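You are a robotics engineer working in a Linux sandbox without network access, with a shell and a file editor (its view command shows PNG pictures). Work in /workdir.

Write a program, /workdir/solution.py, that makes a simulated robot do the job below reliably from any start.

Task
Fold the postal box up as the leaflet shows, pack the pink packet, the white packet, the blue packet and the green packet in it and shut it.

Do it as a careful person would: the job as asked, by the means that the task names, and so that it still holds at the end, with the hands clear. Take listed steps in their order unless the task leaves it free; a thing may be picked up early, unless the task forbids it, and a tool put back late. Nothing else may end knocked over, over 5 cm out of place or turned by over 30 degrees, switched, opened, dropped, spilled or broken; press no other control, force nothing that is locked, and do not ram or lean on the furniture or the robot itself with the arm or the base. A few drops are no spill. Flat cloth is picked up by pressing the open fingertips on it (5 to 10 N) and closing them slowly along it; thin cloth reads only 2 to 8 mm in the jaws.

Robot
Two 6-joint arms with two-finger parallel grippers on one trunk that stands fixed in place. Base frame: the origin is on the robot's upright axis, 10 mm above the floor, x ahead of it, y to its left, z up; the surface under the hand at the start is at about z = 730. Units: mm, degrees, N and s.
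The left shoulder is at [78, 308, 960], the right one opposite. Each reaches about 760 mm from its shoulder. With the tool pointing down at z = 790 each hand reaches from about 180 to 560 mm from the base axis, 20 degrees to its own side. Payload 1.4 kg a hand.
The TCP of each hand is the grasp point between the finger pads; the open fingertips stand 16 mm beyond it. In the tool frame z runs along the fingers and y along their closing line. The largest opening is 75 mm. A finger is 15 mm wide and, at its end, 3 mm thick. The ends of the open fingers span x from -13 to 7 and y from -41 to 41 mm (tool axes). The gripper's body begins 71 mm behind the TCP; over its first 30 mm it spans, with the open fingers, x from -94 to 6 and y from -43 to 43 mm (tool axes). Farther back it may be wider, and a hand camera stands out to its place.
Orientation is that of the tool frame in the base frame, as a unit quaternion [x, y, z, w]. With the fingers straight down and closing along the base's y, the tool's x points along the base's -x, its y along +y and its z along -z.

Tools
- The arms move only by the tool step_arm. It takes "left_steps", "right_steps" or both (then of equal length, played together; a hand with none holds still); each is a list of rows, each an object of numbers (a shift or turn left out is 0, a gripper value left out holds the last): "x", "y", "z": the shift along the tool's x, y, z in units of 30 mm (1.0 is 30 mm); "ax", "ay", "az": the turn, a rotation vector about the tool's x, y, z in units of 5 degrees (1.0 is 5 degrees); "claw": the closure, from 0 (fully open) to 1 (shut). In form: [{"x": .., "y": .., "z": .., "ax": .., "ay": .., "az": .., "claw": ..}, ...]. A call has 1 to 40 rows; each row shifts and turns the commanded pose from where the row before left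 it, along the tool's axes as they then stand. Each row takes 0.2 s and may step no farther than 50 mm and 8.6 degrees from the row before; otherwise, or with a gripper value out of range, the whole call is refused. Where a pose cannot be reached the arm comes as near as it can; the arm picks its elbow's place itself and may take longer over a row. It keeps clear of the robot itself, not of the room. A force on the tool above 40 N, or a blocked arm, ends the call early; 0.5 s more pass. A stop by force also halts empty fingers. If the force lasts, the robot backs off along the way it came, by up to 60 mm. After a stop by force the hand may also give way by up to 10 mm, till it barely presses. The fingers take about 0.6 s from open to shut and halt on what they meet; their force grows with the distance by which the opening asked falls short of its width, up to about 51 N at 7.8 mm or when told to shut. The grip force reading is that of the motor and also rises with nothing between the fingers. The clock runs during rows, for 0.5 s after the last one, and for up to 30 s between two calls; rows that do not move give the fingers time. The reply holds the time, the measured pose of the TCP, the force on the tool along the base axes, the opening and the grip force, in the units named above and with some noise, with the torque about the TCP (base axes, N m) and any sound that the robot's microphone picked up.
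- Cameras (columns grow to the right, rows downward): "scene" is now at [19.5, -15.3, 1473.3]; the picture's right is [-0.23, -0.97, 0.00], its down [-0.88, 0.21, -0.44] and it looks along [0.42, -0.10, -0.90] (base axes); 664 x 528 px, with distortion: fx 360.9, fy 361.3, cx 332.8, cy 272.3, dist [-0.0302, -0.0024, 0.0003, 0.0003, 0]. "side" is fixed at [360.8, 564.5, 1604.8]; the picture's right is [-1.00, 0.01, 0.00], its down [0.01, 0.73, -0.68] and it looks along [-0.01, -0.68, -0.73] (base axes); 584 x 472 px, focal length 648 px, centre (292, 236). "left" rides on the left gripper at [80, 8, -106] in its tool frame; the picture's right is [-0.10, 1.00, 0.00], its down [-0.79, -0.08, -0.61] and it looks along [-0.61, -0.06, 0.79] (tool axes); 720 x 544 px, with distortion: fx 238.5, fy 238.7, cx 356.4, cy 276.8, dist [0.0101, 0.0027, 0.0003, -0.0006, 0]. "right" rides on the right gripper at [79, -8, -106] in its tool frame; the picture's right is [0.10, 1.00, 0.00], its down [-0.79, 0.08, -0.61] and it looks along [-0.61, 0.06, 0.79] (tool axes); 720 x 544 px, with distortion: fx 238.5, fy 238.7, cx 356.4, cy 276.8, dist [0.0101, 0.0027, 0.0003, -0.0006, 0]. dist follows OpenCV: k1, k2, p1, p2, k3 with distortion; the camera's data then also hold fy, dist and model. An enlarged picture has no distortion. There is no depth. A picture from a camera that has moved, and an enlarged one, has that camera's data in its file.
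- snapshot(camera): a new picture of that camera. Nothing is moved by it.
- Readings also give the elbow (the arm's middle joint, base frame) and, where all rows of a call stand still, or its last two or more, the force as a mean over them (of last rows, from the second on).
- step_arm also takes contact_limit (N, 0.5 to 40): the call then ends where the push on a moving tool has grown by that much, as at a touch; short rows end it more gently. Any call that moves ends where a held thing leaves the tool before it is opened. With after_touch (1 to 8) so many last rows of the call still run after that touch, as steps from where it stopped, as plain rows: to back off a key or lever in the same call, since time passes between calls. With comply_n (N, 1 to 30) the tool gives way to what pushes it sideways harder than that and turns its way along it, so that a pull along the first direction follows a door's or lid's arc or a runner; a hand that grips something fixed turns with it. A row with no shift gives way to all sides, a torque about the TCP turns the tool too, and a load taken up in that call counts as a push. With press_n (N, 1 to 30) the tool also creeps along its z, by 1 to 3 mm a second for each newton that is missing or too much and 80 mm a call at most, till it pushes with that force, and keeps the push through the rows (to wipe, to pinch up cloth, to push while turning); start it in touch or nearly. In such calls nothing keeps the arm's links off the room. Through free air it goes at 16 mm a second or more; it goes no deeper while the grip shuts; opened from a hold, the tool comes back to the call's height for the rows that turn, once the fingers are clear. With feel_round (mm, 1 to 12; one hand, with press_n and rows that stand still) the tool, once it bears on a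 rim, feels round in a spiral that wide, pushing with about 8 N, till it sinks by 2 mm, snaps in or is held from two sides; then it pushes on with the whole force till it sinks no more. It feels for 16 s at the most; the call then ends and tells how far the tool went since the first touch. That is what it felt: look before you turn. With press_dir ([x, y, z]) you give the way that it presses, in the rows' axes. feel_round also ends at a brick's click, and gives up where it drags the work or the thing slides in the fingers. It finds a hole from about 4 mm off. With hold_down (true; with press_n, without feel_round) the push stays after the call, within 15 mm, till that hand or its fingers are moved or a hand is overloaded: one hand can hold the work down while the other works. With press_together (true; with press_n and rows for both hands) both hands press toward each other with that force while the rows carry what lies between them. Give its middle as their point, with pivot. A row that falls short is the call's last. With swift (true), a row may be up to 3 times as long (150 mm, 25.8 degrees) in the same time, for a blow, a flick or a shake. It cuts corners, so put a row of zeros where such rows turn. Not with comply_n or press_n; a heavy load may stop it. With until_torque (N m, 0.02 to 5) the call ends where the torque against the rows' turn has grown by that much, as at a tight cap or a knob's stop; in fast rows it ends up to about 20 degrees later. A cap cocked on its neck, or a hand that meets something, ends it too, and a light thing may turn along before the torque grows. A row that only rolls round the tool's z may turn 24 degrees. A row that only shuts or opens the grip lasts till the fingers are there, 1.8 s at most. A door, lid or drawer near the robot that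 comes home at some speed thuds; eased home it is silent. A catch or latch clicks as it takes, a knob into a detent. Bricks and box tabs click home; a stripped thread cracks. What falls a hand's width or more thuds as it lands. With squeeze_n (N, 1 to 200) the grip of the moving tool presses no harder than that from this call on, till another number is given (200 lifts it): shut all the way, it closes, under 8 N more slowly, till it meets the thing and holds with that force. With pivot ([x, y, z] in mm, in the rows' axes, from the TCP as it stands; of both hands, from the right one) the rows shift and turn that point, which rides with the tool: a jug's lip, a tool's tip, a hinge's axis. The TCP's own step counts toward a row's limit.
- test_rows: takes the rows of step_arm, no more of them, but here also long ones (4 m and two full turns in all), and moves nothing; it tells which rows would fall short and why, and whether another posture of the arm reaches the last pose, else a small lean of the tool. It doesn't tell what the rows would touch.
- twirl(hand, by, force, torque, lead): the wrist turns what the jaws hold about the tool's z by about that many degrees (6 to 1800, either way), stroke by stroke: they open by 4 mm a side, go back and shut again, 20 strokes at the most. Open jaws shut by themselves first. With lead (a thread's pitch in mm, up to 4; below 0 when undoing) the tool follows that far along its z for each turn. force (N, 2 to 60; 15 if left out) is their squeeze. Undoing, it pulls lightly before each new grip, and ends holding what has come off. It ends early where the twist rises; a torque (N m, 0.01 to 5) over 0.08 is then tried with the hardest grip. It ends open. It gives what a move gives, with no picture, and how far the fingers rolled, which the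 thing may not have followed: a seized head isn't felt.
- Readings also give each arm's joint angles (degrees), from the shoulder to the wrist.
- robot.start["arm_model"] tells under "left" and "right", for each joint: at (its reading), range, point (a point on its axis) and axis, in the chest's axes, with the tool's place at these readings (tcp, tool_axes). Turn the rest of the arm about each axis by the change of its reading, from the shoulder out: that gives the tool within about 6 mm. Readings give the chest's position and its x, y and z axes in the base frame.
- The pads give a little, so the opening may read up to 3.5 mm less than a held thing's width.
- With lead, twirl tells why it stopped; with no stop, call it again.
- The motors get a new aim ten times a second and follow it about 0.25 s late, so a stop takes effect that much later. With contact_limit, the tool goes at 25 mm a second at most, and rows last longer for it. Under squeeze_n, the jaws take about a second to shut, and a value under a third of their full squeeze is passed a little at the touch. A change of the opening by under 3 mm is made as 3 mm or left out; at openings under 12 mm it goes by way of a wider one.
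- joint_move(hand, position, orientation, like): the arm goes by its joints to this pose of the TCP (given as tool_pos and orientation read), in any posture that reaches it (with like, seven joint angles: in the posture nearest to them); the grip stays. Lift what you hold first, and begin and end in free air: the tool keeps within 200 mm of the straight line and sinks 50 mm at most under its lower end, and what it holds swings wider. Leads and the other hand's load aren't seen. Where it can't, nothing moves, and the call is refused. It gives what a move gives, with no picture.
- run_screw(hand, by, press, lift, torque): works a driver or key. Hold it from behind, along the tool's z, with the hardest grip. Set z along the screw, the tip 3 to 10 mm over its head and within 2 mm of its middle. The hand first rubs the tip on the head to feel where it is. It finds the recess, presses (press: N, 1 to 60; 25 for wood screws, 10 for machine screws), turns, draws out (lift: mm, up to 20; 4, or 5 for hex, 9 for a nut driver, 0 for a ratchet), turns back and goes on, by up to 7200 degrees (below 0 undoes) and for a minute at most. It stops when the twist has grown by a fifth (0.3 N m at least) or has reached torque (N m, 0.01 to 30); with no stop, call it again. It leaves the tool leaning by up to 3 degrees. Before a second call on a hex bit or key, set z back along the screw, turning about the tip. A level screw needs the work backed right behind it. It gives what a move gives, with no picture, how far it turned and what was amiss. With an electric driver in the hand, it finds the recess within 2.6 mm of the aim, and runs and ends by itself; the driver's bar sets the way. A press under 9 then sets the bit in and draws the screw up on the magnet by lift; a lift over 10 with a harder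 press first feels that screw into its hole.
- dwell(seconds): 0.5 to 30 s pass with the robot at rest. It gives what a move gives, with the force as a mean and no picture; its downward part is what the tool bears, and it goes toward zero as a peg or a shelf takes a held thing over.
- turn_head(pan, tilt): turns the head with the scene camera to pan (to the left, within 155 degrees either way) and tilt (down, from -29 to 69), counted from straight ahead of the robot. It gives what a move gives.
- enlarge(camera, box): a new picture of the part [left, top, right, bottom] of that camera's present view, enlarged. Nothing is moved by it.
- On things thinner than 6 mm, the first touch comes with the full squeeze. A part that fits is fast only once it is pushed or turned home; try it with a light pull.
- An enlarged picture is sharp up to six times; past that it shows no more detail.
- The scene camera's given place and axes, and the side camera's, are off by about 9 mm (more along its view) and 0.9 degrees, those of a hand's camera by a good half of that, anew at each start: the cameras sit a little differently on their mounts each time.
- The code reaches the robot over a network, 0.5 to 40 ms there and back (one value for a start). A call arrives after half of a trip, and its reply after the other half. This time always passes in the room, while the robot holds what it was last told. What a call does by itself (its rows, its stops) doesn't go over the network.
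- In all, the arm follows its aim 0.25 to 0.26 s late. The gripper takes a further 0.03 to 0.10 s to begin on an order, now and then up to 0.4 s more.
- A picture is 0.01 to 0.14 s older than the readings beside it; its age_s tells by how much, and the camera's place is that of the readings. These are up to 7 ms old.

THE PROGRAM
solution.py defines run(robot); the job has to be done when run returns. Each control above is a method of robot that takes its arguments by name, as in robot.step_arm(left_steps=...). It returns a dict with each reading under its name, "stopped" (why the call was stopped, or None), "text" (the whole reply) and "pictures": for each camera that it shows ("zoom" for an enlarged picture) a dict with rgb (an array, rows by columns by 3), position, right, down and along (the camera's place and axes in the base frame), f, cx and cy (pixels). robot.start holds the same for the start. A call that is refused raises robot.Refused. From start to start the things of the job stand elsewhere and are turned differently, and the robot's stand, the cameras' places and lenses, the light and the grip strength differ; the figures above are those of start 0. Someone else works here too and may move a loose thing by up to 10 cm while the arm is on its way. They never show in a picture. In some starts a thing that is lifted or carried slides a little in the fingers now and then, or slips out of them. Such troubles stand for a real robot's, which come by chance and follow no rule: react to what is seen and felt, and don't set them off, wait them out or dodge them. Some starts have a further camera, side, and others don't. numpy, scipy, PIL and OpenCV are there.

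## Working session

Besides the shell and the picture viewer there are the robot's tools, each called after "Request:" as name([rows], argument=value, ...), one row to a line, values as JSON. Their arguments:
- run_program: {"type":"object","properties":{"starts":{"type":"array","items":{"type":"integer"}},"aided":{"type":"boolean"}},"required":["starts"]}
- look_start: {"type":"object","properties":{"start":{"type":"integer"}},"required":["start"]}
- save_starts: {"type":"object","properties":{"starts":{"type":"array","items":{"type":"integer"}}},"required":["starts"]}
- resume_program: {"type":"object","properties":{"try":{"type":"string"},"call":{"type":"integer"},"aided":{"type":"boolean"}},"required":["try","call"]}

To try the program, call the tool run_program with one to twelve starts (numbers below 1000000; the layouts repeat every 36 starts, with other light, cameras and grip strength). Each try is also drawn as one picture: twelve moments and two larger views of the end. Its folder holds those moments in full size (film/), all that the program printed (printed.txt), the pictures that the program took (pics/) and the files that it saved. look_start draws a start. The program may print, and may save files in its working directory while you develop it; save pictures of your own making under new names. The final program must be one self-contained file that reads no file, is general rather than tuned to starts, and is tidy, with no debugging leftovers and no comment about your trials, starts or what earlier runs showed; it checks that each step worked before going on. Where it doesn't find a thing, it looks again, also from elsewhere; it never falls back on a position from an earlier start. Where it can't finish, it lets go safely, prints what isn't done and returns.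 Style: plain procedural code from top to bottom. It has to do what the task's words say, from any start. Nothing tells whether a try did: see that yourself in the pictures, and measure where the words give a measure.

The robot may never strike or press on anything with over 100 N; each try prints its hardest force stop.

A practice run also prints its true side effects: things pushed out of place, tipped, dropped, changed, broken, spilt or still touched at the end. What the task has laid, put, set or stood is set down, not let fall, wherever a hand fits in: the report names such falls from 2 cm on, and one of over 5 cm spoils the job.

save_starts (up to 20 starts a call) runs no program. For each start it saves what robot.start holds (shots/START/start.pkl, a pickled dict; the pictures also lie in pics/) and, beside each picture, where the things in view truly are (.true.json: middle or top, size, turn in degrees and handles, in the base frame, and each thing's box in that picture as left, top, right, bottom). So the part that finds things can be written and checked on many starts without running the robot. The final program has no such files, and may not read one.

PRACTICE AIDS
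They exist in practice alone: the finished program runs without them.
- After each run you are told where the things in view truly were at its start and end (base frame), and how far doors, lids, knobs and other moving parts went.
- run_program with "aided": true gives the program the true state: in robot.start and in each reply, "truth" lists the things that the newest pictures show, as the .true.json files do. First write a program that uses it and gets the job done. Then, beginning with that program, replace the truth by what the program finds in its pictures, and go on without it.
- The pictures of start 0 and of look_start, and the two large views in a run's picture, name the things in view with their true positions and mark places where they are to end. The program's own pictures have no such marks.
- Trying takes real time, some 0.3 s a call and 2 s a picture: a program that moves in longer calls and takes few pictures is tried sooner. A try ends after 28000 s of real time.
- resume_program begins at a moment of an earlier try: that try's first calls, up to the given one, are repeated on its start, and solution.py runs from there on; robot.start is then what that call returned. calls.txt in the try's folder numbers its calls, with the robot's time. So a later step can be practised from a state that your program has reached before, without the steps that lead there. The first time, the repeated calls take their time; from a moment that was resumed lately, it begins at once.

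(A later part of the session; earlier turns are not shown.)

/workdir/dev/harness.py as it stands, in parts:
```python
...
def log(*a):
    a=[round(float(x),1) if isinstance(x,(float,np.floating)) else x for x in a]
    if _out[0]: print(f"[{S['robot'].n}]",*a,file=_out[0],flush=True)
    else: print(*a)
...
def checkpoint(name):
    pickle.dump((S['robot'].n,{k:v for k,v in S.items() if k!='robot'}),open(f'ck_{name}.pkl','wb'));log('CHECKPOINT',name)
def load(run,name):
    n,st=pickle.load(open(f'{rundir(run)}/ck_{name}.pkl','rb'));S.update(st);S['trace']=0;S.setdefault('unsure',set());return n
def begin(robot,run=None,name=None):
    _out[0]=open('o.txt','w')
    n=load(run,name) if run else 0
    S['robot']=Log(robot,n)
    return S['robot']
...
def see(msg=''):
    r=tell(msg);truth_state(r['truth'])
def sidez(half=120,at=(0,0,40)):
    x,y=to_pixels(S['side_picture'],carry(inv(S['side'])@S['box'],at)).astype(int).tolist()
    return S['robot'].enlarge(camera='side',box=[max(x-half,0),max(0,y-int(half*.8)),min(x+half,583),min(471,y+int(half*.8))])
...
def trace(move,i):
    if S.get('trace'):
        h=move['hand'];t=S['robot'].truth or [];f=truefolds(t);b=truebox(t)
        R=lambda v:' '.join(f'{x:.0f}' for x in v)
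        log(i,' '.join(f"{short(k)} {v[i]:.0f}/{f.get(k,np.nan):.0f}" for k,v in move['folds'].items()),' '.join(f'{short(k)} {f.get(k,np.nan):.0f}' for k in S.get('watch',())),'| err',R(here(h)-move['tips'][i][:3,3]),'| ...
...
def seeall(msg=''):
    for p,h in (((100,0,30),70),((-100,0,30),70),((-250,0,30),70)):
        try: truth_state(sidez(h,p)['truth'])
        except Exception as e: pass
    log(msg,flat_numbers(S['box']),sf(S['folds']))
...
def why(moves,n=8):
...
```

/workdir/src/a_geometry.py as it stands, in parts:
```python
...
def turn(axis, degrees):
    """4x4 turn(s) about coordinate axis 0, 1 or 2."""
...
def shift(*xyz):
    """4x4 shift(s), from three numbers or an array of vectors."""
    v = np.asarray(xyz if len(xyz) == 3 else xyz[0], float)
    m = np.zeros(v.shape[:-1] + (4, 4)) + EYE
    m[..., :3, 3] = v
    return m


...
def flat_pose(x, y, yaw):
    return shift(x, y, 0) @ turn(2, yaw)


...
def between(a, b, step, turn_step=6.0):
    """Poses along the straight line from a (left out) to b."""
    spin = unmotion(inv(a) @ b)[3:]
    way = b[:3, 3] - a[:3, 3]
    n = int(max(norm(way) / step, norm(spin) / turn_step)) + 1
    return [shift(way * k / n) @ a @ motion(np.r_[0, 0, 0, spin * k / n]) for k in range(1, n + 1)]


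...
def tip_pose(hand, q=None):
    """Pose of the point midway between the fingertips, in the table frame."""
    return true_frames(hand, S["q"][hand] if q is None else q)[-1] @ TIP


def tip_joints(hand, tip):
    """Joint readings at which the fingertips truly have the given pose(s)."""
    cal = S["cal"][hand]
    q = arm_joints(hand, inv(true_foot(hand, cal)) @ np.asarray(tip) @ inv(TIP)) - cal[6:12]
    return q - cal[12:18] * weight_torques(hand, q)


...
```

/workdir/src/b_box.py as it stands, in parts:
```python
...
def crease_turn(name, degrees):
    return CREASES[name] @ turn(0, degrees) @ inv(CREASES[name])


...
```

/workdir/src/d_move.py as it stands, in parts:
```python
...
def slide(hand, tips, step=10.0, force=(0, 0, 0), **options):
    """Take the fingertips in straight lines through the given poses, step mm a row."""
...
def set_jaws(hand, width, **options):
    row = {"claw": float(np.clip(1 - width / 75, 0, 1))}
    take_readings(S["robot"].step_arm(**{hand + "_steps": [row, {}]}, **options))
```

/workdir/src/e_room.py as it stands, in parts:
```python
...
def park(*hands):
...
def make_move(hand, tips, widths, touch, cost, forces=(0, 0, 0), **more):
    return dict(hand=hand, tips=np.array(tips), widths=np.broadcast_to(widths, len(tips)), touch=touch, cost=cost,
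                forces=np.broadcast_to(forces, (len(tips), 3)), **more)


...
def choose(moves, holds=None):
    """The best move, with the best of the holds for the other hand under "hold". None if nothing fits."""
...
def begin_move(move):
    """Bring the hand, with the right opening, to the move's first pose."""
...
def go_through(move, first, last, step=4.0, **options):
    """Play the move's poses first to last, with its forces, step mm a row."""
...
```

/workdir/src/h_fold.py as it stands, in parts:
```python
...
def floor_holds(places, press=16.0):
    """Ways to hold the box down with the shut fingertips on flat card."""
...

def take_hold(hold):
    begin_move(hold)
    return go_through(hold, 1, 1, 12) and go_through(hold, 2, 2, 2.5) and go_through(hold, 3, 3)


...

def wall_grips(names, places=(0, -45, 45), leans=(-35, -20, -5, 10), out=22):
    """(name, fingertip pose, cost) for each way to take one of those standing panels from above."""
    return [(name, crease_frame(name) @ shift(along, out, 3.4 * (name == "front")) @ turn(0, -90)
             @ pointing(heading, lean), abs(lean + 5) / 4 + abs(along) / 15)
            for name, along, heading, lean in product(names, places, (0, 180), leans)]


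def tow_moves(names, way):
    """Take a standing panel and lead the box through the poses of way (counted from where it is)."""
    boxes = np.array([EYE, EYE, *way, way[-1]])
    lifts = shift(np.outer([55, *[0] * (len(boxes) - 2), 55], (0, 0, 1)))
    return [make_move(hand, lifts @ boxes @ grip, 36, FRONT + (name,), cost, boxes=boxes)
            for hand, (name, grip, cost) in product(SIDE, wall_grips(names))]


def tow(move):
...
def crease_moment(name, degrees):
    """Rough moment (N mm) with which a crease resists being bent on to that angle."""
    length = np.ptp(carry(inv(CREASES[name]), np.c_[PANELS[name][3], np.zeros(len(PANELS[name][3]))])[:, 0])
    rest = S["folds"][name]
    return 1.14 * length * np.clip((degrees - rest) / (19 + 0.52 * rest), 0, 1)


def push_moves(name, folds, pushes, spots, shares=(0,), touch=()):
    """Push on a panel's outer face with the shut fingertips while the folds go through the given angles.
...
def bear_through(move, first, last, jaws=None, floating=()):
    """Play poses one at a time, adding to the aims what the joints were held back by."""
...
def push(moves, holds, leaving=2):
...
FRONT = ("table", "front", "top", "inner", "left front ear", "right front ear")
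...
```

Request:
resume_program(try="043_start25", call=700, aided=true)

```text
start 25: the program ran to its end; ended at 1312 s after 173 calls; force stops 2, the hardest at 46 N; side effects: none; picture: runs/044_start25/film.png
truly, at the start (base frame, mm): postal box middle [399.0, -1.0, 736.0], turned 151.0 degrees; packet middle [579.0, 335.0, 748.0], turned -2.0 degrees; postal box inside top [398.0, -2.0, 738.0], turned 151.0 degrees; packet middle [517.0, 255.0, 744.0], turned 3.0 degrees; packet middle [587.0, 162.0, 745.0], turned -153.0 degrees; packet middle [694.0, 255.0, 749.0], turned -61.0 degrees; postal box back wall middle [344.0, -103.0, 736.0], turned to -0.0 degrees (shut 90.0, open 0.0); postal box right back ear middle [229.0, -40.0, 736.0], turned to 0.0 degrees (shut 90.0, open 0.0); postal box lid middle [291.0, -200.0, 736.0], turned to 0.0 degrees (shut 90.0, open 0.0); postal box right side middle [284.0, 61.0, 736.0], turned to 0.0 degrees (shut 90.0, open 0.0); postal box right lid wing middle [183.0, -145.0, 736.0], turned to 0.0 degrees (shut 90.0, open 0.0); postal box left back ear middle [459.0, -164.0, 736.0], turned to 0.0 degrees (shut 90.0, open 0.0); postal box left side middle [514.0, -63.0, 736.0], turned to 0.0 degrees (shut 90.0, open 0.0); postal box right front ear middle [340.0, 165.0, 736.0], turned to -0.0 degrees (shut 90.0, open 0.0); postal box left lid wing middle [395.0, -260.0, 736.0], turned to 0.0 degrees (shut 90.0, open 0.0); postal box front wall middle [454.0, 101.0, 736.0], turned to -0.0 degrees (shut 90.0, open 0.0)
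truly, at the end (base frame, mm): postal box middle [543.0, 82.0, 736.0], turned 152.0 degrees; packet middle [579.0, 335.0, 748.0], turned -2.0 degrees; postal box inside top [542.0, 80.0, 738.0], turned 152.0 degrees; packet middle [517.0, 255.0, 744.0], turned 3.0 degrees; packet middle [608.0, 194.0, 745.0], turned -162.0 degrees; packet middle [694.0, 255.0, 749.0], turned -61.0 degrees; plywood divider middle [93.0, -647.0, 793.0], turned -127.0 degrees; plywood divider middle [71.0, -677.0, 793.0], turned -127.0 degrees; plywood divider middle [48.0, -708.0, 793.0], turned -127.0 degrees; plywood divider middle [25.0, -738.0, 793.0], turned -127.0 degrees; divider holder middle [48.0, -708.0, 747.0], turned -127.0 degrees; postal box lid flap middle [396.0, -198.0, 756.0], turned to 80.6 degrees (shut 90.0, open 0.0); plywood divider middle [3.0, -769.0, 793.0], turned -127.0 degrees
truly, parts that move: postal box back wall turns from 90 (shut) to 0 (open) degrees: -0 at the start, -1 to 0.3 on the way, -0 at the end; postal box right back ear turns from 90 (shut) to 0 (open) degrees: 0 at the start, -3.4 to 0 on the way, -3.4 at the end; postal box lid turns from 90 (shut) to 0 (open) degrees: 0 at the start, -0.1 to 1.9 on the way, 0 at the end; postal box right side turns from 90 (shut) to 0 (open) degrees: 0 at the start, 0 to 88.9 on the way, 88.8 at the end; postal box right lid wing turns from 90 (shut) to 0 (open) degrees: 0 at the start, 0 to 162.5 on the way, 87.8 at the end; postal box left back ear turns from 90 (shut) to 0 (open) degrees: 0 at the start, 0 to 83.8 on the way, 83.3 at the end; postal box left side turns from 90 (shut) to 0 (open) degrees: 0 at the start, 0 to 88.9 on the way, 88.8 at the end; postal box right front ear turns from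 90 (shut) to 0 (open) degrees: -0 at the start, -0 to 89.6 on the way, 89.6 at the end
```

```bash
cd /workdir && dev/o | sed 's/front 90 top 79 inner 10.//; s/RS 89 RFE 90 RBE -3//; s/LS 89 LFE 90 LBE 84//'
```

```text
/workdir/runs/044_start25
[701]  ([449.0, 36.0, 736.0], 52.0, 0) LW 82
[709]  ([481.0, 28.0, 736.0], 55.0, 0) LW 82
[709] lift right 30.2 [  6.9  25.5 136.3  22.3  85.   45.3]
[712] land [0.4 0.2 1.5]
[714] flap 0 | roll -2 -2 at -1 3 -0 | F 2 1 -31 w 63 60 21 | box -2 1 1
[715] flap 0 | roll -2 -2 at -1 2 0 | F 2 -3 -31 w 58 60 21 | box -2 1 1
[716] flap 20 | roll 11 11 at -1 1 0 | F 1 -1 -28 w 60 58 17 | box -2 1 1
[717] flap 32 | roll 22 24 at -0 14 0 | F -0 -1 -23 w 58 42 8 | box -1 0 1
[718] flap 40 | roll 33 37 at 0 18 0 | F -0 -4 -22 w 42 35 21 | box 0 0 1
[719] flap 52 | roll 44 48 at 1 17 -1 | F -1 -5 -21 w 35 35 19 | box 0 0 1
[725]  [488.  39.  54.]  flap 22   LW 82
[725] lift right 29.6 [ 10.7  22.4 137.9  14.9  93.4  50.3]
[730] land [-0.5  0.7  1.2]
[732] flap 22 | roll -2 -1 at 1 4 0 | F 0 1 -24 w 63 59 15 | box -1 -1 -0
[733] flap 23 | roll -2 -1 at 1 7 1 | F 0 -3 -25 w 58 53 19 | box -1 -1 -0
[734] flap 39 | roll 11 13 at 1 16 1 | F -0 -3 -19 w 53 36 6 | box 4 -1 -0
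[735] flap 52 | roll 22 25 at 1 16 1 | F -0 -4 -18 w 36 34 19 | box 4 -1 -0
[736] flap 65 | roll 33 36 at 2 15 1 | F -0 -5 -17 w 34 32 20 | box 4 -1 -0
[737] flap 80 | roll 44 47 at 2 15 5 | F -0 -5 -17 w 32 27 12 | box 4 -1 -0
[738] STOPPED stopped in row 4 (right hand): the held thing left the tool; the commanded pose is now the measured one
[744]  [488.  47.  55.]  flap 42  LS 89 LFE 90 LBE 83 LW 82
[744] nip right 56.2 [  8.7  30.3 127.4  26.3  84.9  47.2]
[751] land [-1.4  1.5  1.5]
[753] flap 42 | roll -2 -1 at 1 3 0 | F 1 -2 -22 w 61 62 0 | box -1 -1 -0
[754] flap 47 | roll -2 -1 at 0 3 0 | F 1 -2 -20 w 57 55 0 | box -1 -1 -0
[755] flap 54 | roll 4 5 at 0 3 0 | F 1 -1 -21 w 55 55 0 | box -1 -1 -0
[756] flap 66 | roll 12 12 at 1 2 0 | F 0 -1 -19 w 53 52 0 | box -1 -1 -0
[757] flap 78 | roll 19 19 at 1 1 0 | F 0 -1 -18 w 51 48 0 | box -1 -1 -0
[758] flap 82 | roll 25 25 at 1 0 0 | F -0 -1 -17 w 48 48 0 | box -1 -1 -0
[759] flap 92 | roll 25 25 at 1 1 0 | F 0 -2 -17 w 42 41 0 | box -1 -1 -0
[760] flap 102 | roll 25 25 at 1 2 0 | F 0 -2 -17 w 36 34 0 | box -1 -1 -0
[761] flap 108 | roll 25 25 at 1 2 0 | F 0 -2 -17 w 29 29 0 | box -1 -1 -0
[767]  [501.  71.  55.]  flap 57  LS 89 LFE 90 LBE 83 LW 82
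[767] nip right 53.8 [ 21.2  26.4 129.2  16.2 106.3  58.4]
[771] land [-3.1  1.2  1.4]
[773] flap 57 | roll 2 3 at 3 4 -0 | F -1 -2 -19 w 63 61 0 | box -1 1 -0
[774] flap 70 | roll 13 13 at 3 3 0 | F -1 -1 -16 w 60 58 0 | box -1 1 -0
[775] flap 82 | roll 24 24 at 3 1 -0 | F -1 -2 -14 w 56 54 0 | box -1 1 -0
[776] flap 93 | roll 32 32 at 3 2 -0 | F -1 -3 -15 w 49 49 0 | box -1 1 -0
[777] flap 105 | roll 35 36 at 3 2 -0 | F -1 -3 -15 w 41 42 0 | box -1 1 -0
[778] flap 122 | roll 37 37 at 3 3 -1 | F -0 -4 -14 w 32 30 0 | box -1 1 -0
[779] flap 132 | roll 35 36 at 3 3 0 | F -0 -3 -16 w 26 24 0 | box -1 1 -0
[780] flap 141 | roll 29 31 at 2 4 0 | F -0 -3 -18 w 20 20 0 | box -1 1 -0
[781] flap 152 | roll 15 17 at 1 6 3 | F -0 -3 -19 w 16 16 22 | box -1 1 -0
[782] STOPPED stopped in row 3 (right hand): the held thing left the tool; the commanded pose is now the measured one
[788]  [503.  95.  58.]  flap 81  LS 89 LFE 90 LBE 83 LW 82
[788] lift right 56.8 [ 51.9  42.2 100.8  31.1  91.2  -2.5]
[794] land [-4.7  0.1  0.9]
[796] land [ 2.6 -0.5  1.1]
[798] RW 0 | roll -2 -2 at 1 2 -1 | F -0 1 -25 w 63 61 21 | box -0 2 -0
[799] RW 0 | roll -2 -2 at 1 0 -1 | F -0 -2 -26 w 58 61 20 | box -0 2 -0
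[800] RW 21 | roll 11 11 at 1 -1 -1 | F 1 -1 -22 w 61 60 18 | box -0 2 -0
[801] RW 34 | roll 22 23 at 1 10 -1 | F 0 -3 -19 w 60 47 10 | box -0 2 -0
[802] RW 38 | roll 33 35 at 2 16 -1 | F 0 -5 -18 w 47 36 20 | box 0 0 -0
[803] RW 18 | roll 44 46 at 2 15 -2 | F -0 -5 -20 w 36 25 0 | box 0 0 -0
[809]  [506.  93.  60.]  flap 81  RW 18 LS 89 LFE 90 LBE 83 LW 82
[809] lift right 58.5 [ 49.5  37.8 109.3  27.   90.7  -6.9]
[814] land [-0.9  0.9  0.9]
[816] RW 18 | roll -2 -2 at -2 6 -0 | F 0 1 -22 w 63 59 15 | box -0 2 0
[817] RW 21 | roll -2 -0 at -2 12 -0 | F 0 -4 -21 w 58 48 13 | box 0 1 0
[818] RW 37 | roll 11 14 at -2 22 0 | F -0 -5 -16 w 48 35 20 | box 1 0 0
[819] RW 49 | roll 22 26 at -2 21 -0 | F 0 -7 -14 w 35 35 17 | box 1 0 0
[820] RW 61 | roll 33 37 at -2 20 1 | F -0 -7 -15 w 35 34 19 | box 1 0 0
[821] RW 75 | roll 44 47 at -2 20 4 | F 0 -7 -15 w 34 29 13 | box 1 0 0
[827]  [512.  91.  61.]  flap 81  RW 37 LS 89 LFE 90 LBE 83 LW 82
[827] nip right 58.5 [ 47.1  38.3 108.5  27.4  90.4 -10.3]
[832] land [-0.2  2.4  1. ]
[834] RW 37 | roll -2 -2 at -1 5 -0 | F -0 -1 -19 w 61 60 0 | box -0 2 0
[835] RW 39 | roll -2 -2 at -1 5 -0 | F -0 -2 -18 w 57 57 1 | box -0 2 0
[836] RW 52 | roll 1 1 at -1 4 -0 | F -0 -1 -18 w 53 52 0 | box -0 2 0
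[837] RW 65 | roll 9 9 at -1 3 -0 | F 0 -1 -15 w 51 49 0 | box -0 2 0
[838] RW 72 | roll 17 16 at -0 3 0 | F 1 -2 -13 w 49 49 0 | box -0 2 0
[839] RW 82 | roll 25 24 at -0 2 -0 | F 0 -3 -13 w 46 46 0 | box -0 2 0
[840] RW 91 | roll 25 25 at -0 3 -0 | F 0 -3 -13 w 41 39 0 | box -0 2 0
[841] RW 101 | roll 25 25 at -0 4 0 | F 0 -4 -14 w 34 32 0 | box -0 2 0
[842] RW 107 | roll 25 25 at -0 4 -0 | F -0 -4 -13 w 27 28 0 | box -0 2 0
[848]  [524.  86.  63.]  flap 81  RW 56 LS 89 LFE 90 LBE 83 LW 82
[848] nip right 58.5 [ 41.6  39.8 105.2  30.2  87.2 -17.5]
[852] land [-0.6  0.4  1.2]
[854] RW 56 | roll 1 -0 at -1 0 -0 | F 0 -1 -19 w 63 61 0 | box 0 0 -0
[855] RW 69 | roll 12 11 at -1 -1 -0 | F 0 -1 -15 w 60 58 0 | box 0 0 -0
[856] RW 84 | roll 23 22 at -1 -2 -0 | F 1 -2 -14 w 55 54 0 | box 0 0 -0
[857] RW 96 | roll 33 32 at -1 -3 -0 | F 1 -2 -15 w 49 49 0 | box 0 0 -0
[858] RW 108 | roll 36 35 at -1 -2 -1 | F 0 -3 -15 w 41 42 0 | box 0 0 -0
[859] RW 124 | roll 38 36 at -1 -1 -0 | F 0 -3 -14 w 31 30 0 | box 0 0 -0
[860] RW 135 | roll 37 36 at -0 -0 -0 | F 0 -3 -16 w 25 24 0 | box 0 0 -0
[861] RW 150 | roll 31 31 at -0 1 0 | F -0 -3 -17 w 19 18 0 | box 0 0 -0
[862] RW 162 | roll 17 17 at -1 1 1 | F -1 -3 -18 w 15 16 14 | box 0 0 -0
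[863] STOPPED stopped in row 3 (right hand): the held thing left the tool; the commanded pose is now the measured one
[869]  [543.  82.  62.]  flap 81  RW 88 LS 89 LFE 90 LBE 83 LW 82
[873] CHECKPOINT wings
```

```bash
cd /workdir && cat runs/023_start25/solution.py | head -20; python3 - <<'E'
p='src/h_fold.py';s=open(p).read()
a=s.index('def take_hold');b=s.index('def wall_grips')
s=s[:a]+'''def wall_holds():
    """Ways to hold the box by its finished front wall, with the hand leaning out of the lid's way."""
    return [make_move(hand, [shift(0, 0, 45) @ grip, shift(0, 0, 8) @ grip, grip, grip], (32, 32, 10, 10), FRONT, cost / 3)
            for hand, (_, grip, cost) in product(SIDE, wall_grips(["front"], (0, -40, 40, -75, 75), (-40, -20, 0, 20, 40), 24))]


def take_hold(hold):
    begin_move(hold)
    if hold["widths"][0] == 0:
        return go_through(hold, 1, 1, 12) and go_through(hold, 2, 2, 2.5) and go_through(hold, 3, 3)
    done = go_through(hold, 1, 2, 6, jaws=hold["widths"][0])
    set_jaws(hold["hand"], 0, squeeze_n=30)
    return done


def leave_hold(hold):
    slide(hold["hand"], tip_pose(hold["hand"]))
    if hold["widths"][0]:
        set_jaws(hold["hand"], hold["widths"][0], squeeze_n=200)
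    slide(hold["hand"], shift((hold["tips"][0] - hold["tips"][2])[:3, 3]) @ tip_pose(hold["hand"]), 10)


'''+s[b:]
s+='''

def hoist_moves(end):
    """Grip the standing flap and swing the lid, with the back wall, off the table."""
    backs = np.r_[S["folds"]["back"], np.linspace(S["folds"]["back"], end, 6), [0.45 * end] * 2]
    moves = []
    for hand, (_, grip, cost) in product(SIDE, wall_grips(["flap"], (0, -30, 30), (-20, -5, 10, 25), 20)):
        tips = crease_turn("back", backs - backs[0]) @ grip
        tips[[0, -1]] = tips[[0, -1]] @ shift(0, 0, -45)
        moves.append(make_move(hand, tips, 36, ("flap",), cost, folds={"back": backs}))
    return moves


def hoist(move):
    hand = move["hand"]
    park(*SIDE)
    take_hold(move["hold"])
    begin_move(move)
    if go_through(move, 1, 1, 6):
        set_jaws(hand, 0)
        for i in range(2, 8):
            go_through(move, i, i, 8, jaws=0); trace(move, i)
    set_jaws(hand, 36)
    go_through(move, 8, 8, 8)
    leave_hold(move["hold"])
'''
open(p,'w').write(s)
E
cat > solution.py <<'E'
exec(open('/workdir/dev/harness.py').read())
def run(robot):
    robot=begin(robot,44,'wings');see()
    S['watch']=()
    m=choose(tow_moves(['right side','left side'],between(EYE,inv(S['box'])@flat_pose(420,40,68),40,10)))
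    tow(m);park(*SIDE);see()
    n='right back ear';a=np.linspace(S['folds'][n],160,10)
    log(push(push_moves(n,{n:a},crease_moment(n,a)/36,[(0,36)],(0,.5)),floor_holds([(x,y) for x in (-200,-150,0,40) for y in (-50,0,30)],12)));S['folds'][n]=84
    park(*SIDE);seeall();checkpoint('ears')
    S['trace']=1;S['watch']=('lid','flap')
    m=choose(hoist_moves(50),wall_holds());log(m['hand'],m['score'])
    hoist(m);S['folds']['back']=21;park(*SIDE);seeall();checkpoint('hoisted')
    S['watch']=('left wing','right wing','left back ear')
    f={'back':np.r_[np.linspace(S['folds']['back'],90,8),90,90,90],'lid':np.r_[[S['folds']['lid']]*8,12,24,35]}
    log(push(push_moves('lid',f,np.r_[0,[1.3]*10],[(0,155),(-40,155),(40,155)],(0,.3),('flap',)),wall_holds()))
    park(*SIDE);seeall();sidez(120,(-100,0,60))
    checkpoint('up')
E
python3 dev/dry.py 19000 | grep -v 'err'
```

```text
exec(open('/workdir/dev/harness.py').read())
def run(robot):
    robot=begin(robot,22,'sides');see();S['trace']=1
    for name in ('left front ear','right front ear','left back ear','right back ear'):
        a=np.linspace(S['folds'][name],160,10)
        log(push(push_moves(name,{name:a},crease_moment(name,a)/36,[(0,36)],(0,.5)),floor_holds([(x,y) for x in (-150,-50,50,150) for y in (-40,40)],12)));see()
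        S['trace']=name=='left front ear'
    park('left','right');see()
    checkpoint('ears')
[874]  None 
[882]  None 
[882] push left 20.5 25.5 [ 55.2  36.1 105.   30.6  73.4 -56. ] [ 44.4  36.1 104.9  33.9  71.9 -67.1] [-0.3 -0.  -1. ] [ 1.   0.  -0.3]
[902] pushed None 
[905] True
[910]  [420.  40.  68.] front 90 top 79 inner 102 flap 81 RS 89 RFE 90 RBE 84 RW 88 LS 89 LFE 90 LBE 83 LW 82
[910] CHECKPOINT ears
 dry time 6.9Traceback (most recent call last):
  File "/workdir/dev/dry.py", line 28, in <module>
    try: run(Fake())
         ~~~^^^^^^^^
  File "<string>", line 11, in run
TypeError: 'NoneType' object is not subscriptable
```

```bash
cd /workdir && cat > /tmp/t.py <<'E'
exec(open('/workdir/dev/harness.py').read())
load(44,'wings');S['box']=flat_pose(420,40,68);S['folds']['right back ear']=84
why(hoist_moves(50),4);why(wall_holds(),4)
E
python3 /tmp/t.py
```

```text
why: reach 0 of 48
why: reach 16 of 100
   left score 29.6 spare 30 | 64.5 floor finger 2 [23.3 58.9 63.8 59.8 88.3  0.6]
   left score 28.8 spare 30 | 64.3 floor finger 2 [23.5 40.9 97.6 23.8 89.1  1.1]
   left score 28.7 spare 30 | 64.5 floor finger 2 [23.5 49.7 81.7 51.2 88.3  0.8]
   left score 27.9 spare 30 | 64.5 floor finger 2 [23.6 42.9 94.4 45.2 88.2  1. ]
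```

```bash
cd /workdir && cat > /tmp/t.py <<'E'
exec(open('/workdir/dev/harness.py').read())
load(44,'wings');S['box']=flat_pose(420,40,68);S['folds']['right back ear']=84
ms=hoist_moves(50)
for m in ms[24:32]: print(m['hand'],m['tips'][[1,6],:3,3].ravel(),m['tips'][6,:3,2],tip_joints(m['hand'],S['box']@m['tips'])[[1,6]].ravel())
E
python3 /tmp/t.py
```

```text
right [-316.1   -5.6   23.3 -219.2   -5.6  187.5] [-0.6 -0.3 -0.7] [  5.5   8.7 152.6  -2.6  91.6  32.6  38.9  38.3  74.1  94.9 127.4  65.9]
right [-315.9   -6.    21.7 -220.2   -6.   186.3] [-0.6 -0.1 -0.8] [  0.8  18.5 137.9  16.2  83.8  27.4  33.1  46.7  61.  105.1 117.1  64.5]
right [-315.9    3.9   21.9 -220.1    3.9  186.4] [-0.6  0.2 -0.7] [ -1.4  29.2 124.7  33.4  78.4  22.7  28.6  54.2  51.  114.4 106.7  63.5]
right [-316.     3.6   22.9 -219.5    3.6  187.2] [-0.6  0.4 -0.7] [ -3.2  42.8 108.4  51.5  74.8  17.4  23.3  64.2  37.7 125.1  97.5  61.2]
right [-316.1    5.6   23.3 -219.2    5.6  187.5] [-0.6  0.3 -0.7] [   2.4   20.3  134.9   41.    74.4 -155.7   35.4   47.7   61.   116.5   93.2 -110.6]
right [-315.9    6.    21.7 -220.2    6.   186.3] [-0.6  0.1 -0.8] [   8.     9.8  150.1   20.8   79.9 -146.7   41.3   39.4   74.8  105.7  103.1 -107. ]
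right [-315.9   -3.9   21.9 -220.1   -3.9  186.4] [-0.6 -0.2 -0.7] [  14.6    6.2  161.7   -0.6   88.9 -138.7   45.8   33.3   86.1   96.   114.6 -105. ]
right [-316.    -3.6   22.9 -219.5   -3.6  187.2] [-0.6 -0.4 -0.7] [  25.7   13.2  172.3  -28.5  102.5 -129.    51.3   27.9   98.6   86.2  125.8 -102.3]
```

```bash
cd /workdir && python3 - <<'E'
p='src/h_fold.py';s=open(p).read()
a=s.index('def hoist_moves');b=s.index('def hoist(')
s=s[:a]+'''def hoist_moves(end):
    """Grip the standing flap, or a wing, and swing the lid with the back wall off the table."""
    backs = np.r_[S["folds"]["back"], np.linspace(S["folds"]["back"], end, 6), [0.45 * end] * 2]
    moves = []
    grips = wall_grips(["flap", "left wing", "right wing"], (0, -30, 30), (-20, -5, 10, 25), 20)
    for hand, (name, grip, cost) in product(SIDE, grips):
        places = (crease_turn("back", backs - backs[0]) @ grip)[:, :3, 3]
        tips = shift(places) @ turn(1, (0.65 if name == "flap" else 0.4) * (backs - backs[0])) @ shift(-grip[:3, 3]) @ grip
        tips[[0, -1]] = tips[[0, -1]] @ shift(0, 0, -45)
        moves.append(make_move(hand, tips, 36, (name,), cost, folds={"back": backs}, name=name))
    return moves


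'''+s[b:]
s=s.replace('''        set_jaws(hand, 0)
        for i in range(2, 8):''','''        set_jaws(hand, 0, squeeze_n=20)
        for i in range(2, 8):''')
open(p,'w').write(s)
E
sed -i "s/hoist_moves(50),wall_holds());log(m\['hand'\],/hoist_moves(42),wall_holds());log(m['hand'],m['name'],/; s/\['back'\]=21/['back']=17/" solution.py; python3 dev/dry.py 19000 | grep -v 'err' | tail -8
```

```text
[934]  [420.  40.  68.] front 90 top 79 inner 102 back 17 flap 81 RS 89 RFE 90 RBE 84 RW 88 LS 89 LFE 90 LBE 83 LW 82
[934] CHECKPOINT hoisted
[934] push right 31.1 24.5 [-18.   31.8 129.9  15.2  40.6   9.5] [24.4 29.2 99.3 11.2 57.7 62.5] [ 0.8 -0.  -0.6] [ 0.  1. -0.]
[953] pushed None 
[957] True
[962]  [420.  40.  68.] front 90 top 79 inner 102 back 17 flap 81 RS 89 RFE 90 RBE 84 RW 88 LS 89 LFE 90 LBE 83 LW 82
[963] CHECKPOINT up
 dry time 7.8
```

Request:
resume_program(try="044_start25", call=873, aided=true)

```text
start 25: the program ran to its end; ended at 1469 s after 90 calls; force stops 0; side effects: none; picture: runs/045_start25/film.png
truly, at the start (base frame, mm): postal box middle [399.0, -1.0, 736.0], turned 151.0 degrees; packet middle [579.0, 335.0, 748.0], turned -2.0 degrees; postal box inside top [398.0, -2.0, 738.0], turned 151.0 degrees; packet middle [517.0, 255.0, 744.0], turned 3.0 degrees; packet middle [587.0, 162.0, 745.0], turned -153.0 degrees; packet middle [694.0, 255.0, 749.0], turned -61.0 degrees; postal box back wall middle [344.0, -103.0, 736.0], turned to -0.0 degrees (shut 90.0, open 0.0); postal box right back ear middle [229.0, -40.0, 736.0], turned to 0.0 degrees (shut 90.0, open 0.0); postal box lid middle [291.0, -200.0, 736.0], turned to 0.0 degrees (shut 90.0, open 0.0); postal box right side middle [284.0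, 61.0, 736.0], turned to 0.0 degrees (shut 90.0, open 0.0); postal box right lid wing middle [183.0, -145.0, 736.0], turned to 0.0 degrees (shut 90.0, open 0.0); postal box left back ear middle [459.0, -164.0, 736.0], turned to 0.0 degrees (shut 90.0, open 0.0); postal box left side middle [514.0, -63.0, 736.0], turned to 0.0 degrees (shut 90.0, open 0.0); postal box right front ear middle [340.0, 165.0, 736.0], turned to -0.0 degrees (shut 90.0, open 0.0); postal box left lid wing middle [395.0, -260.0, 736.0], turned to 0.0 degrees (shut 90.0, open 0.0); postal box front wall middle [454.0, 101.0, 736.0], turned to -0.0 degrees (shut 90.0, open 0.0)
truly, at the end (base frame, mm): postal box middle [416.0, 45.0, 736.0], turned 161.0 degrees; packet middle [579.0, 335.0, 748.0], turned -2.0 degrees; postal box inside top [416.0, 43.0, 738.0], turned 161.0 degrees; packet middle [517.0, 255.0, 744.0], turned 3.0 degrees; packet middle [608.0, 195.0, 745.0], turned -163.0 degrees; packet middle [694.0, 255.0, 749.0], turned -61.0 degrees; plywood divider middle [93.0, -647.0, 793.0], turned -127.0 degrees; plywood divider middle [71.0, -677.0, 793.0], turned -127.0 degrees; plywood divider middle [48.0, -708.0, 793.0], turned -127.0 degrees; postal box lid flap middle [313.0, -254.0, 756.0], turned to 80.5 degrees (shut 90.0, open 0.0); plywood divider middle [25.0, -738.0, 793.0], turned -127.0 degrees; divider holder middle [48.0, -708.0, 747.0], turned -127.0 degrees; plywood divider middle [3.0, -769.0, 793.0], turned -127.0 degrees
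truly, parts that move: postal box back wall turns from 90 (shut) to 0 (open) degrees: -0 at the start, -1 to 22.1 on the way, 2 at the end; postal box right back ear turns from 90 (shut) to 0 (open) degrees: 0 at the start, -3.4 to 161.6 on the way, 85 at the end; postal box lid turns from 90 (shut) to 0 (open) degrees: 0 at the start, -2.6 to 1.8 on the way, -2.4 at the end; postal box right side turns from 90 (shut) to 0 (open) degrees: 0 at the start, 0 to 88.8 on the way, 88.8 at the end; postal box right lid wing turns from 90 (shut) to 0 (open) degrees: 0 at the start, 0 to 162.5 on the way, 87.7 at the end; postal box left back ear turns from 90 (shut) to 0 (open) degrees: 0 at the start, 0 to 83.7 on the way, 83.3 at the end; postal box left side turns from 90 (shut) to 0 (open) degrees: 0 at the start, 0 to 88.8 on the way, 88.7 at the end; postal box right front ear turns from 90 (shut) to 0 (open) degrees: -0 at the start, -0 to -0 on the way, -0 at the end
```

```bash
cd /workdir && dev/o | sed 's/front 90 top 79 inner 10.//'
```

```text
/workdir/runs/045_start25
[874]  ([543.0, 82.0, 736.0], 62.0, 0) flap 81
[882]  ([415.0, 44.0, 736.0], 69.0, 0) flap 80 LW 82
[882] push left 20.5 25.5 [ 55.5  35.4 106.2  29.7  73.7 -54.6] [ 44.6  35.2 106.6  32.8  72.  -65.8] [-0.3 -0.  -1. ] [ 1.   0.  -0.3]
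[902] pushed ([415.0, 44.0, 736.0], 69.0, 0) top 77 inner 102 flap 80 RS 89 RBE 160 RW 88 LBE 83 LW 82
[905] True
[910]  [415.  44.  69.]  flap 80 RS 89 RFE 90 RBE 84 RW 88 LS 89 LFE 90 LBE 83 LW 82
[910] CHECKPOINT ears
[910] right left wing 55.8
[919] 2 back 8/3 lid -1 flap 80 | err -6 2 -4 | F 0 -0 5 w 2 23 | box -3 -0 -0 2
[920] 3 back 17/7 lid -2 flap 80 | err -12 3 -6 | F 1 1 2 w 2 24 | box -4 0 -0 4
[921] 4 back 25/11 lid -0 flap 80 | err -16 3 -7 | F 2 1 3 w 2 23 | box -4 -0 -0 5
[922] 5 back 34/15 lid 1 flap 80 | err -21 2 -9 | F 3 1 4 w 2 24 | box -3 -0 1 5
[923] 6 back 42/22 lid 1 flap 80 | err -23 1 -7 | F 4 1 3 w 2 24 | box -2 -1 1 5
[924] 7 back 19/11 lid 2 flap 80 | err -4 -1 -4 | F 1 0 2 w 2 24 | box 1 -1 1 2
[934]  [416.  47.  70.]  back 17 flap 80 RS 89 RFE 90 RBE 84 RW 88 LS 89 LFE 90 LBE 83 LW 82
[934] CHECKPOINT hoisted
[934] push right 35.1 24.5 [-16.5  33.  127.3  17.2  40.5   8.7] [25.3 30.2 97.6 12.4 56.9 61.5] [ 0.8 -0.  -0.6] [ 0.  1. -0.]
[941] 2 back 17/nan lid 0/-2 LW 82 RW 88 LBE nan | err 0 1 -1 | F 1 -0 -1 w 0 42 | box -2 -1 1 0
[942] 3 back 27/nan lid 0/-2 LW 82 RW 88 LBE nan | err 2 -3 2 | F 0 1 0 w 0 42 | box -2 -1 1 0
[943] 4 back 38/nan lid 0/-2 LW 82 RW 88 LBE nan | err 3 -2 6 | F 0 0 -1 w 0 42 | box -2 -1 1 0
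[944] 5 back 48/nan lid 0/-2 LW 82 RW 88 LBE nan | err 1 3 -0 | F -1 1 0 w 0 41 | box -2 -1 1 0
[945] 6 back 59/nan lid 0/-2 LW 82 RW nan LBE 83 | err 2 -3 -1 | F -2 0 1 w 0 42 | box -2 -1 1 0
[946] 7 back 69/2 lid 0/-2 LW 82 RW nan LBE 83 | err -2 -2 -1 | F 1 -0 -0 w 0 42 | box -2 -1 1 0
[947] 8 back 80/2 lid 0/-2 LW 82 RW nan LBE 83 | err -0 -2 -2 | F 1 -0 -1 w 0 42 | box -2 -1 1 0
[948] 9 back 90/2 lid 0/-2 LW 82 RW nan LBE 83 | err -1 -0 -3 | F 2 -0 -1 w 0 41 | box -2 -1 1 0
[949] 10 back 90/2 lid 12/-2 LW 82 RW nan LBE 83 | err -4 -1 -3 | F 3 -0 -2 w 0 41 | box -2 -1 1 0
[950] 11 back 90/2 lid 24/-2 LW 82 RW nan LBE 83 | err -0 0 -2 | F 3 -0 -2 w 0 42 | box -2 -1 1 0
[951] 12 back 90/2 lid 35/-2 LW 82 RW nan LBE 83 | err -2 0 -3 | F 2 0 -2 w 0 42 | box -2 -1 1 0
[952] 12 back 90/2 lid 35/-2 LW 82 RW nan LBE 83 | err -1 1 -1 | F -0 1 -0 w 0 42 | box -2 -1 1 0
[953] pushed ([416.0, 45.0, 736.0], 71.0, 0) front 90 top 73 inner 108 back 2 lid -2 RS 89 RBE 85 LS 89 LBE 83 LW 82
[957] True
[962]  [416.  45.  71.]  back 17 flap 80 RS 89 RFE 90 RBE 84 RW 88 LS 89 LFE 90 LBE 83 LW 82
[963] CHECKPOINT up
```

```bash
cd /workdir && python3 - <<'E'
p='src/h_fold.py';s=open(p).read()
s=s.replace('''        moves.append(make_move(hand, tips, 36, (name,), cost, folds={"back": backs}, name=name))''','''        pulls = turn(1, backs)[:, :3, 2] * np.c_[[0, 0, 0.6, 1, 1, 1, 1, 0, 0]] * 330 / (-91.6 - grip[0, 3])
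        moves.append(make_move(hand, tips, 36, (name,), cost + 25 * (name != "flap"), pulls, folds={"back": backs}, name=name))''')
s=s.replace('''        for i in range(2, 8):
            go_through(move, i, i, 8, jaws=0); trace(move, i)
''','''        bear_through(move, 2, 6, jaws=0)
        go_through(move, 7, 7, 8, jaws=0)
''')
open(p,'w').write(s)
p='dev/harness.py';s=open(p).read()
s=s.replace("((-100,0,30),70),","((-100,0,30),70),((-115,0,10),25),")
open(p,'w').write(s)
E
cat > solution.py <<'E'
exec(open('/workdir/dev/harness.py').read())
def run(robot):
    robot=begin(robot,45,'ears');see()
    S['trace']=1;S['watch']=('lid','flap')
    H=floor_holds([(x,y) for x in (0,30) for y in (-30,0,30)],14)
    m=choose(hoist_moves(42),H);log(m['hand'],m['name'],m['score'])
    hoist(m);S['folds']['back']=17;park(*SIDE);seeall();checkpoint('hoisted')
    S['watch']=('left back ear',)
    f={'back':np.r_[np.linspace(S['folds']['back'],90,8),90,90],'lid':np.r_[[S['folds']['lid']]*8,12,24]}
    log(push(push_moves('lid',f,np.r_[0,[1.5]*9],[(0,155),(-40,155),(40,155)],(0,.3),('flap',)),H))
    park(*SIDE);seeall();sidez(120,(-100,0,60))
    checkpoint('up')
E
python3 dev/dry.py 19000 | grep -v 'err' | tail -8
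```

```text
[936]  [415.  44.  69.] front 90 top 79 inner 102 back 17 flap 80 RS 89 RFE 90 RBE 84 RW 88 LS 89 LFE 90 LBE 83 LW 82
[936] CHECKPOINT hoisted
[936] push right 27.8 24.9 [-17.3  32.  129.4  15.9  40.5   9. ] [ 22.4  24.4 102.6  14.2  55.8  59.8] [ 0.8 -0.  -0.6] [ 0.  1. -0.]
[956] pushed None 
[959] True
[965]  [415.  44.  69.] front 90 top 79 inner 102 back 17 flap 80 RS 89 RFE 90 RBE 84 RW 88 LS 89 LFE 90 LBE 83 LW 82
[966] CHECKPOINT up
 dry time 3.8
```

Request:
resume_program(try="045_start25", call=910, aided=true)

```text
start 25: the program ran to its end; ended at 1477 s after 55 calls; force stops 0; side effects: none; picture: runs/046_start25/film.png
truly, at the start (base frame, mm): postal box middle [399.0, -1.0, 736.0], turned 151.0 degrees; packet middle [579.0, 335.0, 748.0], turned -2.0 degrees; postal box inside top [398.0, -2.0, 738.0], turned 151.0 degrees; packet middle [517.0, 255.0, 744.0], turned 3.0 degrees; packet middle [587.0, 162.0, 745.0], turned -153.0 degrees; packet middle [694.0, 255.0, 749.0], turned -61.0 degrees; postal box back wall middle [344.0, -103.0, 736.0], turned to -0.0 degrees (shut 90.0, open 0.0); postal box right back ear middle [229.0, -40.0, 736.0], turned to 0.0 degrees (shut 90.0, open 0.0); postal box lid middle [291.0, -200.0, 736.0], turned to 0.0 degrees (shut 90.0, open 0.0); postal box right side middle [284.0, 61.0, 736.0], turned to 0.0 degrees (shut 90.0, open 0.0); postal box right lid wing middle [183.0, -145.0, 736.0], turned to 0.0 degrees (shut 90.0, open 0.0); postal box left back ear middle [459.0, -164.0, 736.0], turned to 0.0 degrees (shut 90.0, open 0.0); postal box left side middle [514.0, -63.0, 736.0], turned to 0.0 degrees (shut 90.0, open 0.0); postal box right front ear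 middle [340.0, 165.0, 736.0], turned to -0.0 degrees (shut 90.0, open 0.0); postal box left lid wing middle [395.0, -260.0, 736.0], turned to 0.0 degrees (shut 90.0, open 0.0); postal box front wall middle [454.0, 101.0, 736.0], turned to -0.0 degrees (shut 90.0, open 0.0)
truly, at the end (base frame, mm): postal box middle [415.0, 43.0, 736.0], turned 160.0 degrees; packet middle [579.0, 335.0, 748.0], turned -2.0 degrees; postal box inside top [415.0, 42.0, 738.0], turned 160.0 degrees; packet middle [517.0, 255.0, 744.0], turned 3.0 degrees; packet middle [608.0, 195.0, 745.0], turned -163.0 degrees; packet middle [694.0, 255.0, 749.0], turned -61.0 degrees; plywood divider middle [93.0, -647.0, 793.0], turned -127.0 degrees; postal box lid flap middle [324.0, -202.0, 882.0], turned to 80.9 degrees (shut 90.0, open 0.0); plywood divider middle [71.0, -677.0, 793.0], turned -127.0 degrees; plywood divider middle [48.0, -708.0, 793.0], turned -127.0 degrees; plywood divider middle [25.0, -738.0, 793.0], turned -127.0 degrees; divider holder middle [48.0, -708.0, 747.0], turned -127.0 degrees; postal box left lid wing middle [446.0, -174.0, 830.0], turned to 81.9 degrees (shut 90.0, open 0.0); postal box lid middle [345.0, -146.0, 813.0], turned to 5.7 degrees (shut 90.0, open 0.0); plywood divider middle [3.0, -769.0, 793.0], turned -127.0 degrees
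truly, parts that move: postal box back wall turns from 90 (shut) to 0 (open) degrees: -0 at the start, -0 to 90.5 on the way, 31.1 at the end; postal box right back ear turns from 90 (shut) to 0 (open) degrees: 0 at the start, -3.4 to 161.6 on the way, 85.2 at the end; postal box lid turns from 90 (shut) to 0 (open) degrees: 0 at the start, -1.5 to 23.4 on the way, 5.7 at the end; postal box right side turns from 90 (shut) to 0 (open) degrees: 0 at the start, 0 to 88.8 on the way, 88.8 at the end; postal box right lid wing turns from 90 (shut) to 0 (open) degrees: 0 at the start, 0 to 87.8 on the way, 87.8 at the end; postal box left back ear turns from 90 (shut) to 0 (open) degrees: 0 at the start, 0 to 84.1 on the way, 84.1 at the end; postal box left side turns from 90 (shut) to 0 (open) degrees: 0 at the start, 0 to 88.8 on the way, 88.7 at the end; postal box right front ear turns from 90 (shut) to 0 (open) degrees: -0 at the start, -0 to 89.6 on the way, 89.6 at the end
```

```bash
cd /workdir && dev/o | sed 's/front 90 top 79 inner 10.//'
```

```text
/workdir/runs/046_start25
[911]  ([415.0, 44.0, 736.0], 69.0, 0) flap 80 LW 82
[911] right flap 51.4
[920] 2 back 8/6 lid 5 flap 75 | err 1 2 1 | F -1 -1 3 w 2 24 | box 0 0 -0 0
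[921] 3 back 17/11 lid 9 flap 72 | err 0 2 1 | F -0 -1 4 w 2 24 | box 0 0 -0 0
[922] 4 back 25/16 lid 13 flap 69 | err -1 1 -1 | F 0 -0 1 w 2 23 | box -1 -0 1 0
[923] 5 back 34/23 lid 13 flap 66 | err -3 0 -1 | F 1 -0 2 w 2 23 | box -1 -0 1 0
[924] 6 back 42/32 lid 13 flap 63 | err -2 1 1 | F 1 -0 1 w 2 23 | box -1 -0 1 0
[925] 6 back 42/32 lid 13 flap 63 | err -1 0 1 | F 2 -0 -1 w 2 23 | box -1 -0 1 0
[936]  [415.  43.  70.]  back 17 flap 74 RS 89 RFE 90 RBE 84 RW 88 LS 89 LFE 90 LBE 83 LW 82
[936] CHECKPOINT hoisted
[936] push right 28.1 24.9 [-17.3  33.2 126.9  18.3  40.5   7.5] [ 22.2  25.1 101.5  15.3  55.   58.6] [ 0.8 -0.  -0.6] [ 0.  1. -0.]
[944] 2 back 17/14 lid 0/2 LBE nan | err -5 4 -3 | F 4 -0 -2 w 0 42 | box 0 0 0 0
[945] 3 back 27/24 lid 0/7 LBE nan | err 6 -0 6 | F 1 -0 1 w 0 42 | box 0 0 0 0
[946] 4 back 38/31 lid 0/10 LBE nan | err 4 -1 0 | F -2 1 2 w 0 42 | box 0 0 0 0
[947] 5 back 48/39 lid 0/12 LBE nan | err 1 -1 -2 | F -2 0 2 w 0 42 | box 0 0 0 0
[948] 6 back 59/50 lid 0/12 LBE nan | err -1 -3 1 | F 0 -0 1 w 0 41 | box 0 0 0 0
[949] 7 back 69/60 lid 0/12 LBE nan | err -1 -2 1 | F 2 -0 -1 w 0 42 | box 0 0 0 0
[950] 8 back 80/71 lid 0/12 LBE nan | err 1 -2 -0 | F 2 -0 -1 w 0 42 | box 0 0 0 0
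[951] 9 back 90/80 lid 0/12 LBE nan | err -3 -0 -4 | F 4 -0 -2 w 0 42 | box 0 0 0 0
[952] 10 back 90/90 lid 12/12 LBE nan | err -0 1 -1 | F 3 -0 -2 w 0 42 | box 0 0 0 0
[953] 11 back 90/90 lid 24/23 LBE nan | err -2 2 -4 | F 2 0 -2 w 0 42 | box 0 0 0 0
[954] 11 back 90/90 lid 24/23 LBE nan | err -2 1 -3 | F 1 0 0 w 0 42 | box 0 0 0 0
[955] pushed ([415.0, 43.0, 736.0], 70.0, 0) front 90 top 77 inner 102 back 90 lid 23 flap 81 RS 89 RFE 90 RBE 90 LW 82
[958] True
[964]  [415.  43.  70.]  back 17 lid 6 flap 81 RS 89 RFE 90 RBE 84 RW 88 LS 89 LFE 90 LBE 83 LW 82
[965] CHECKPOINT up
```

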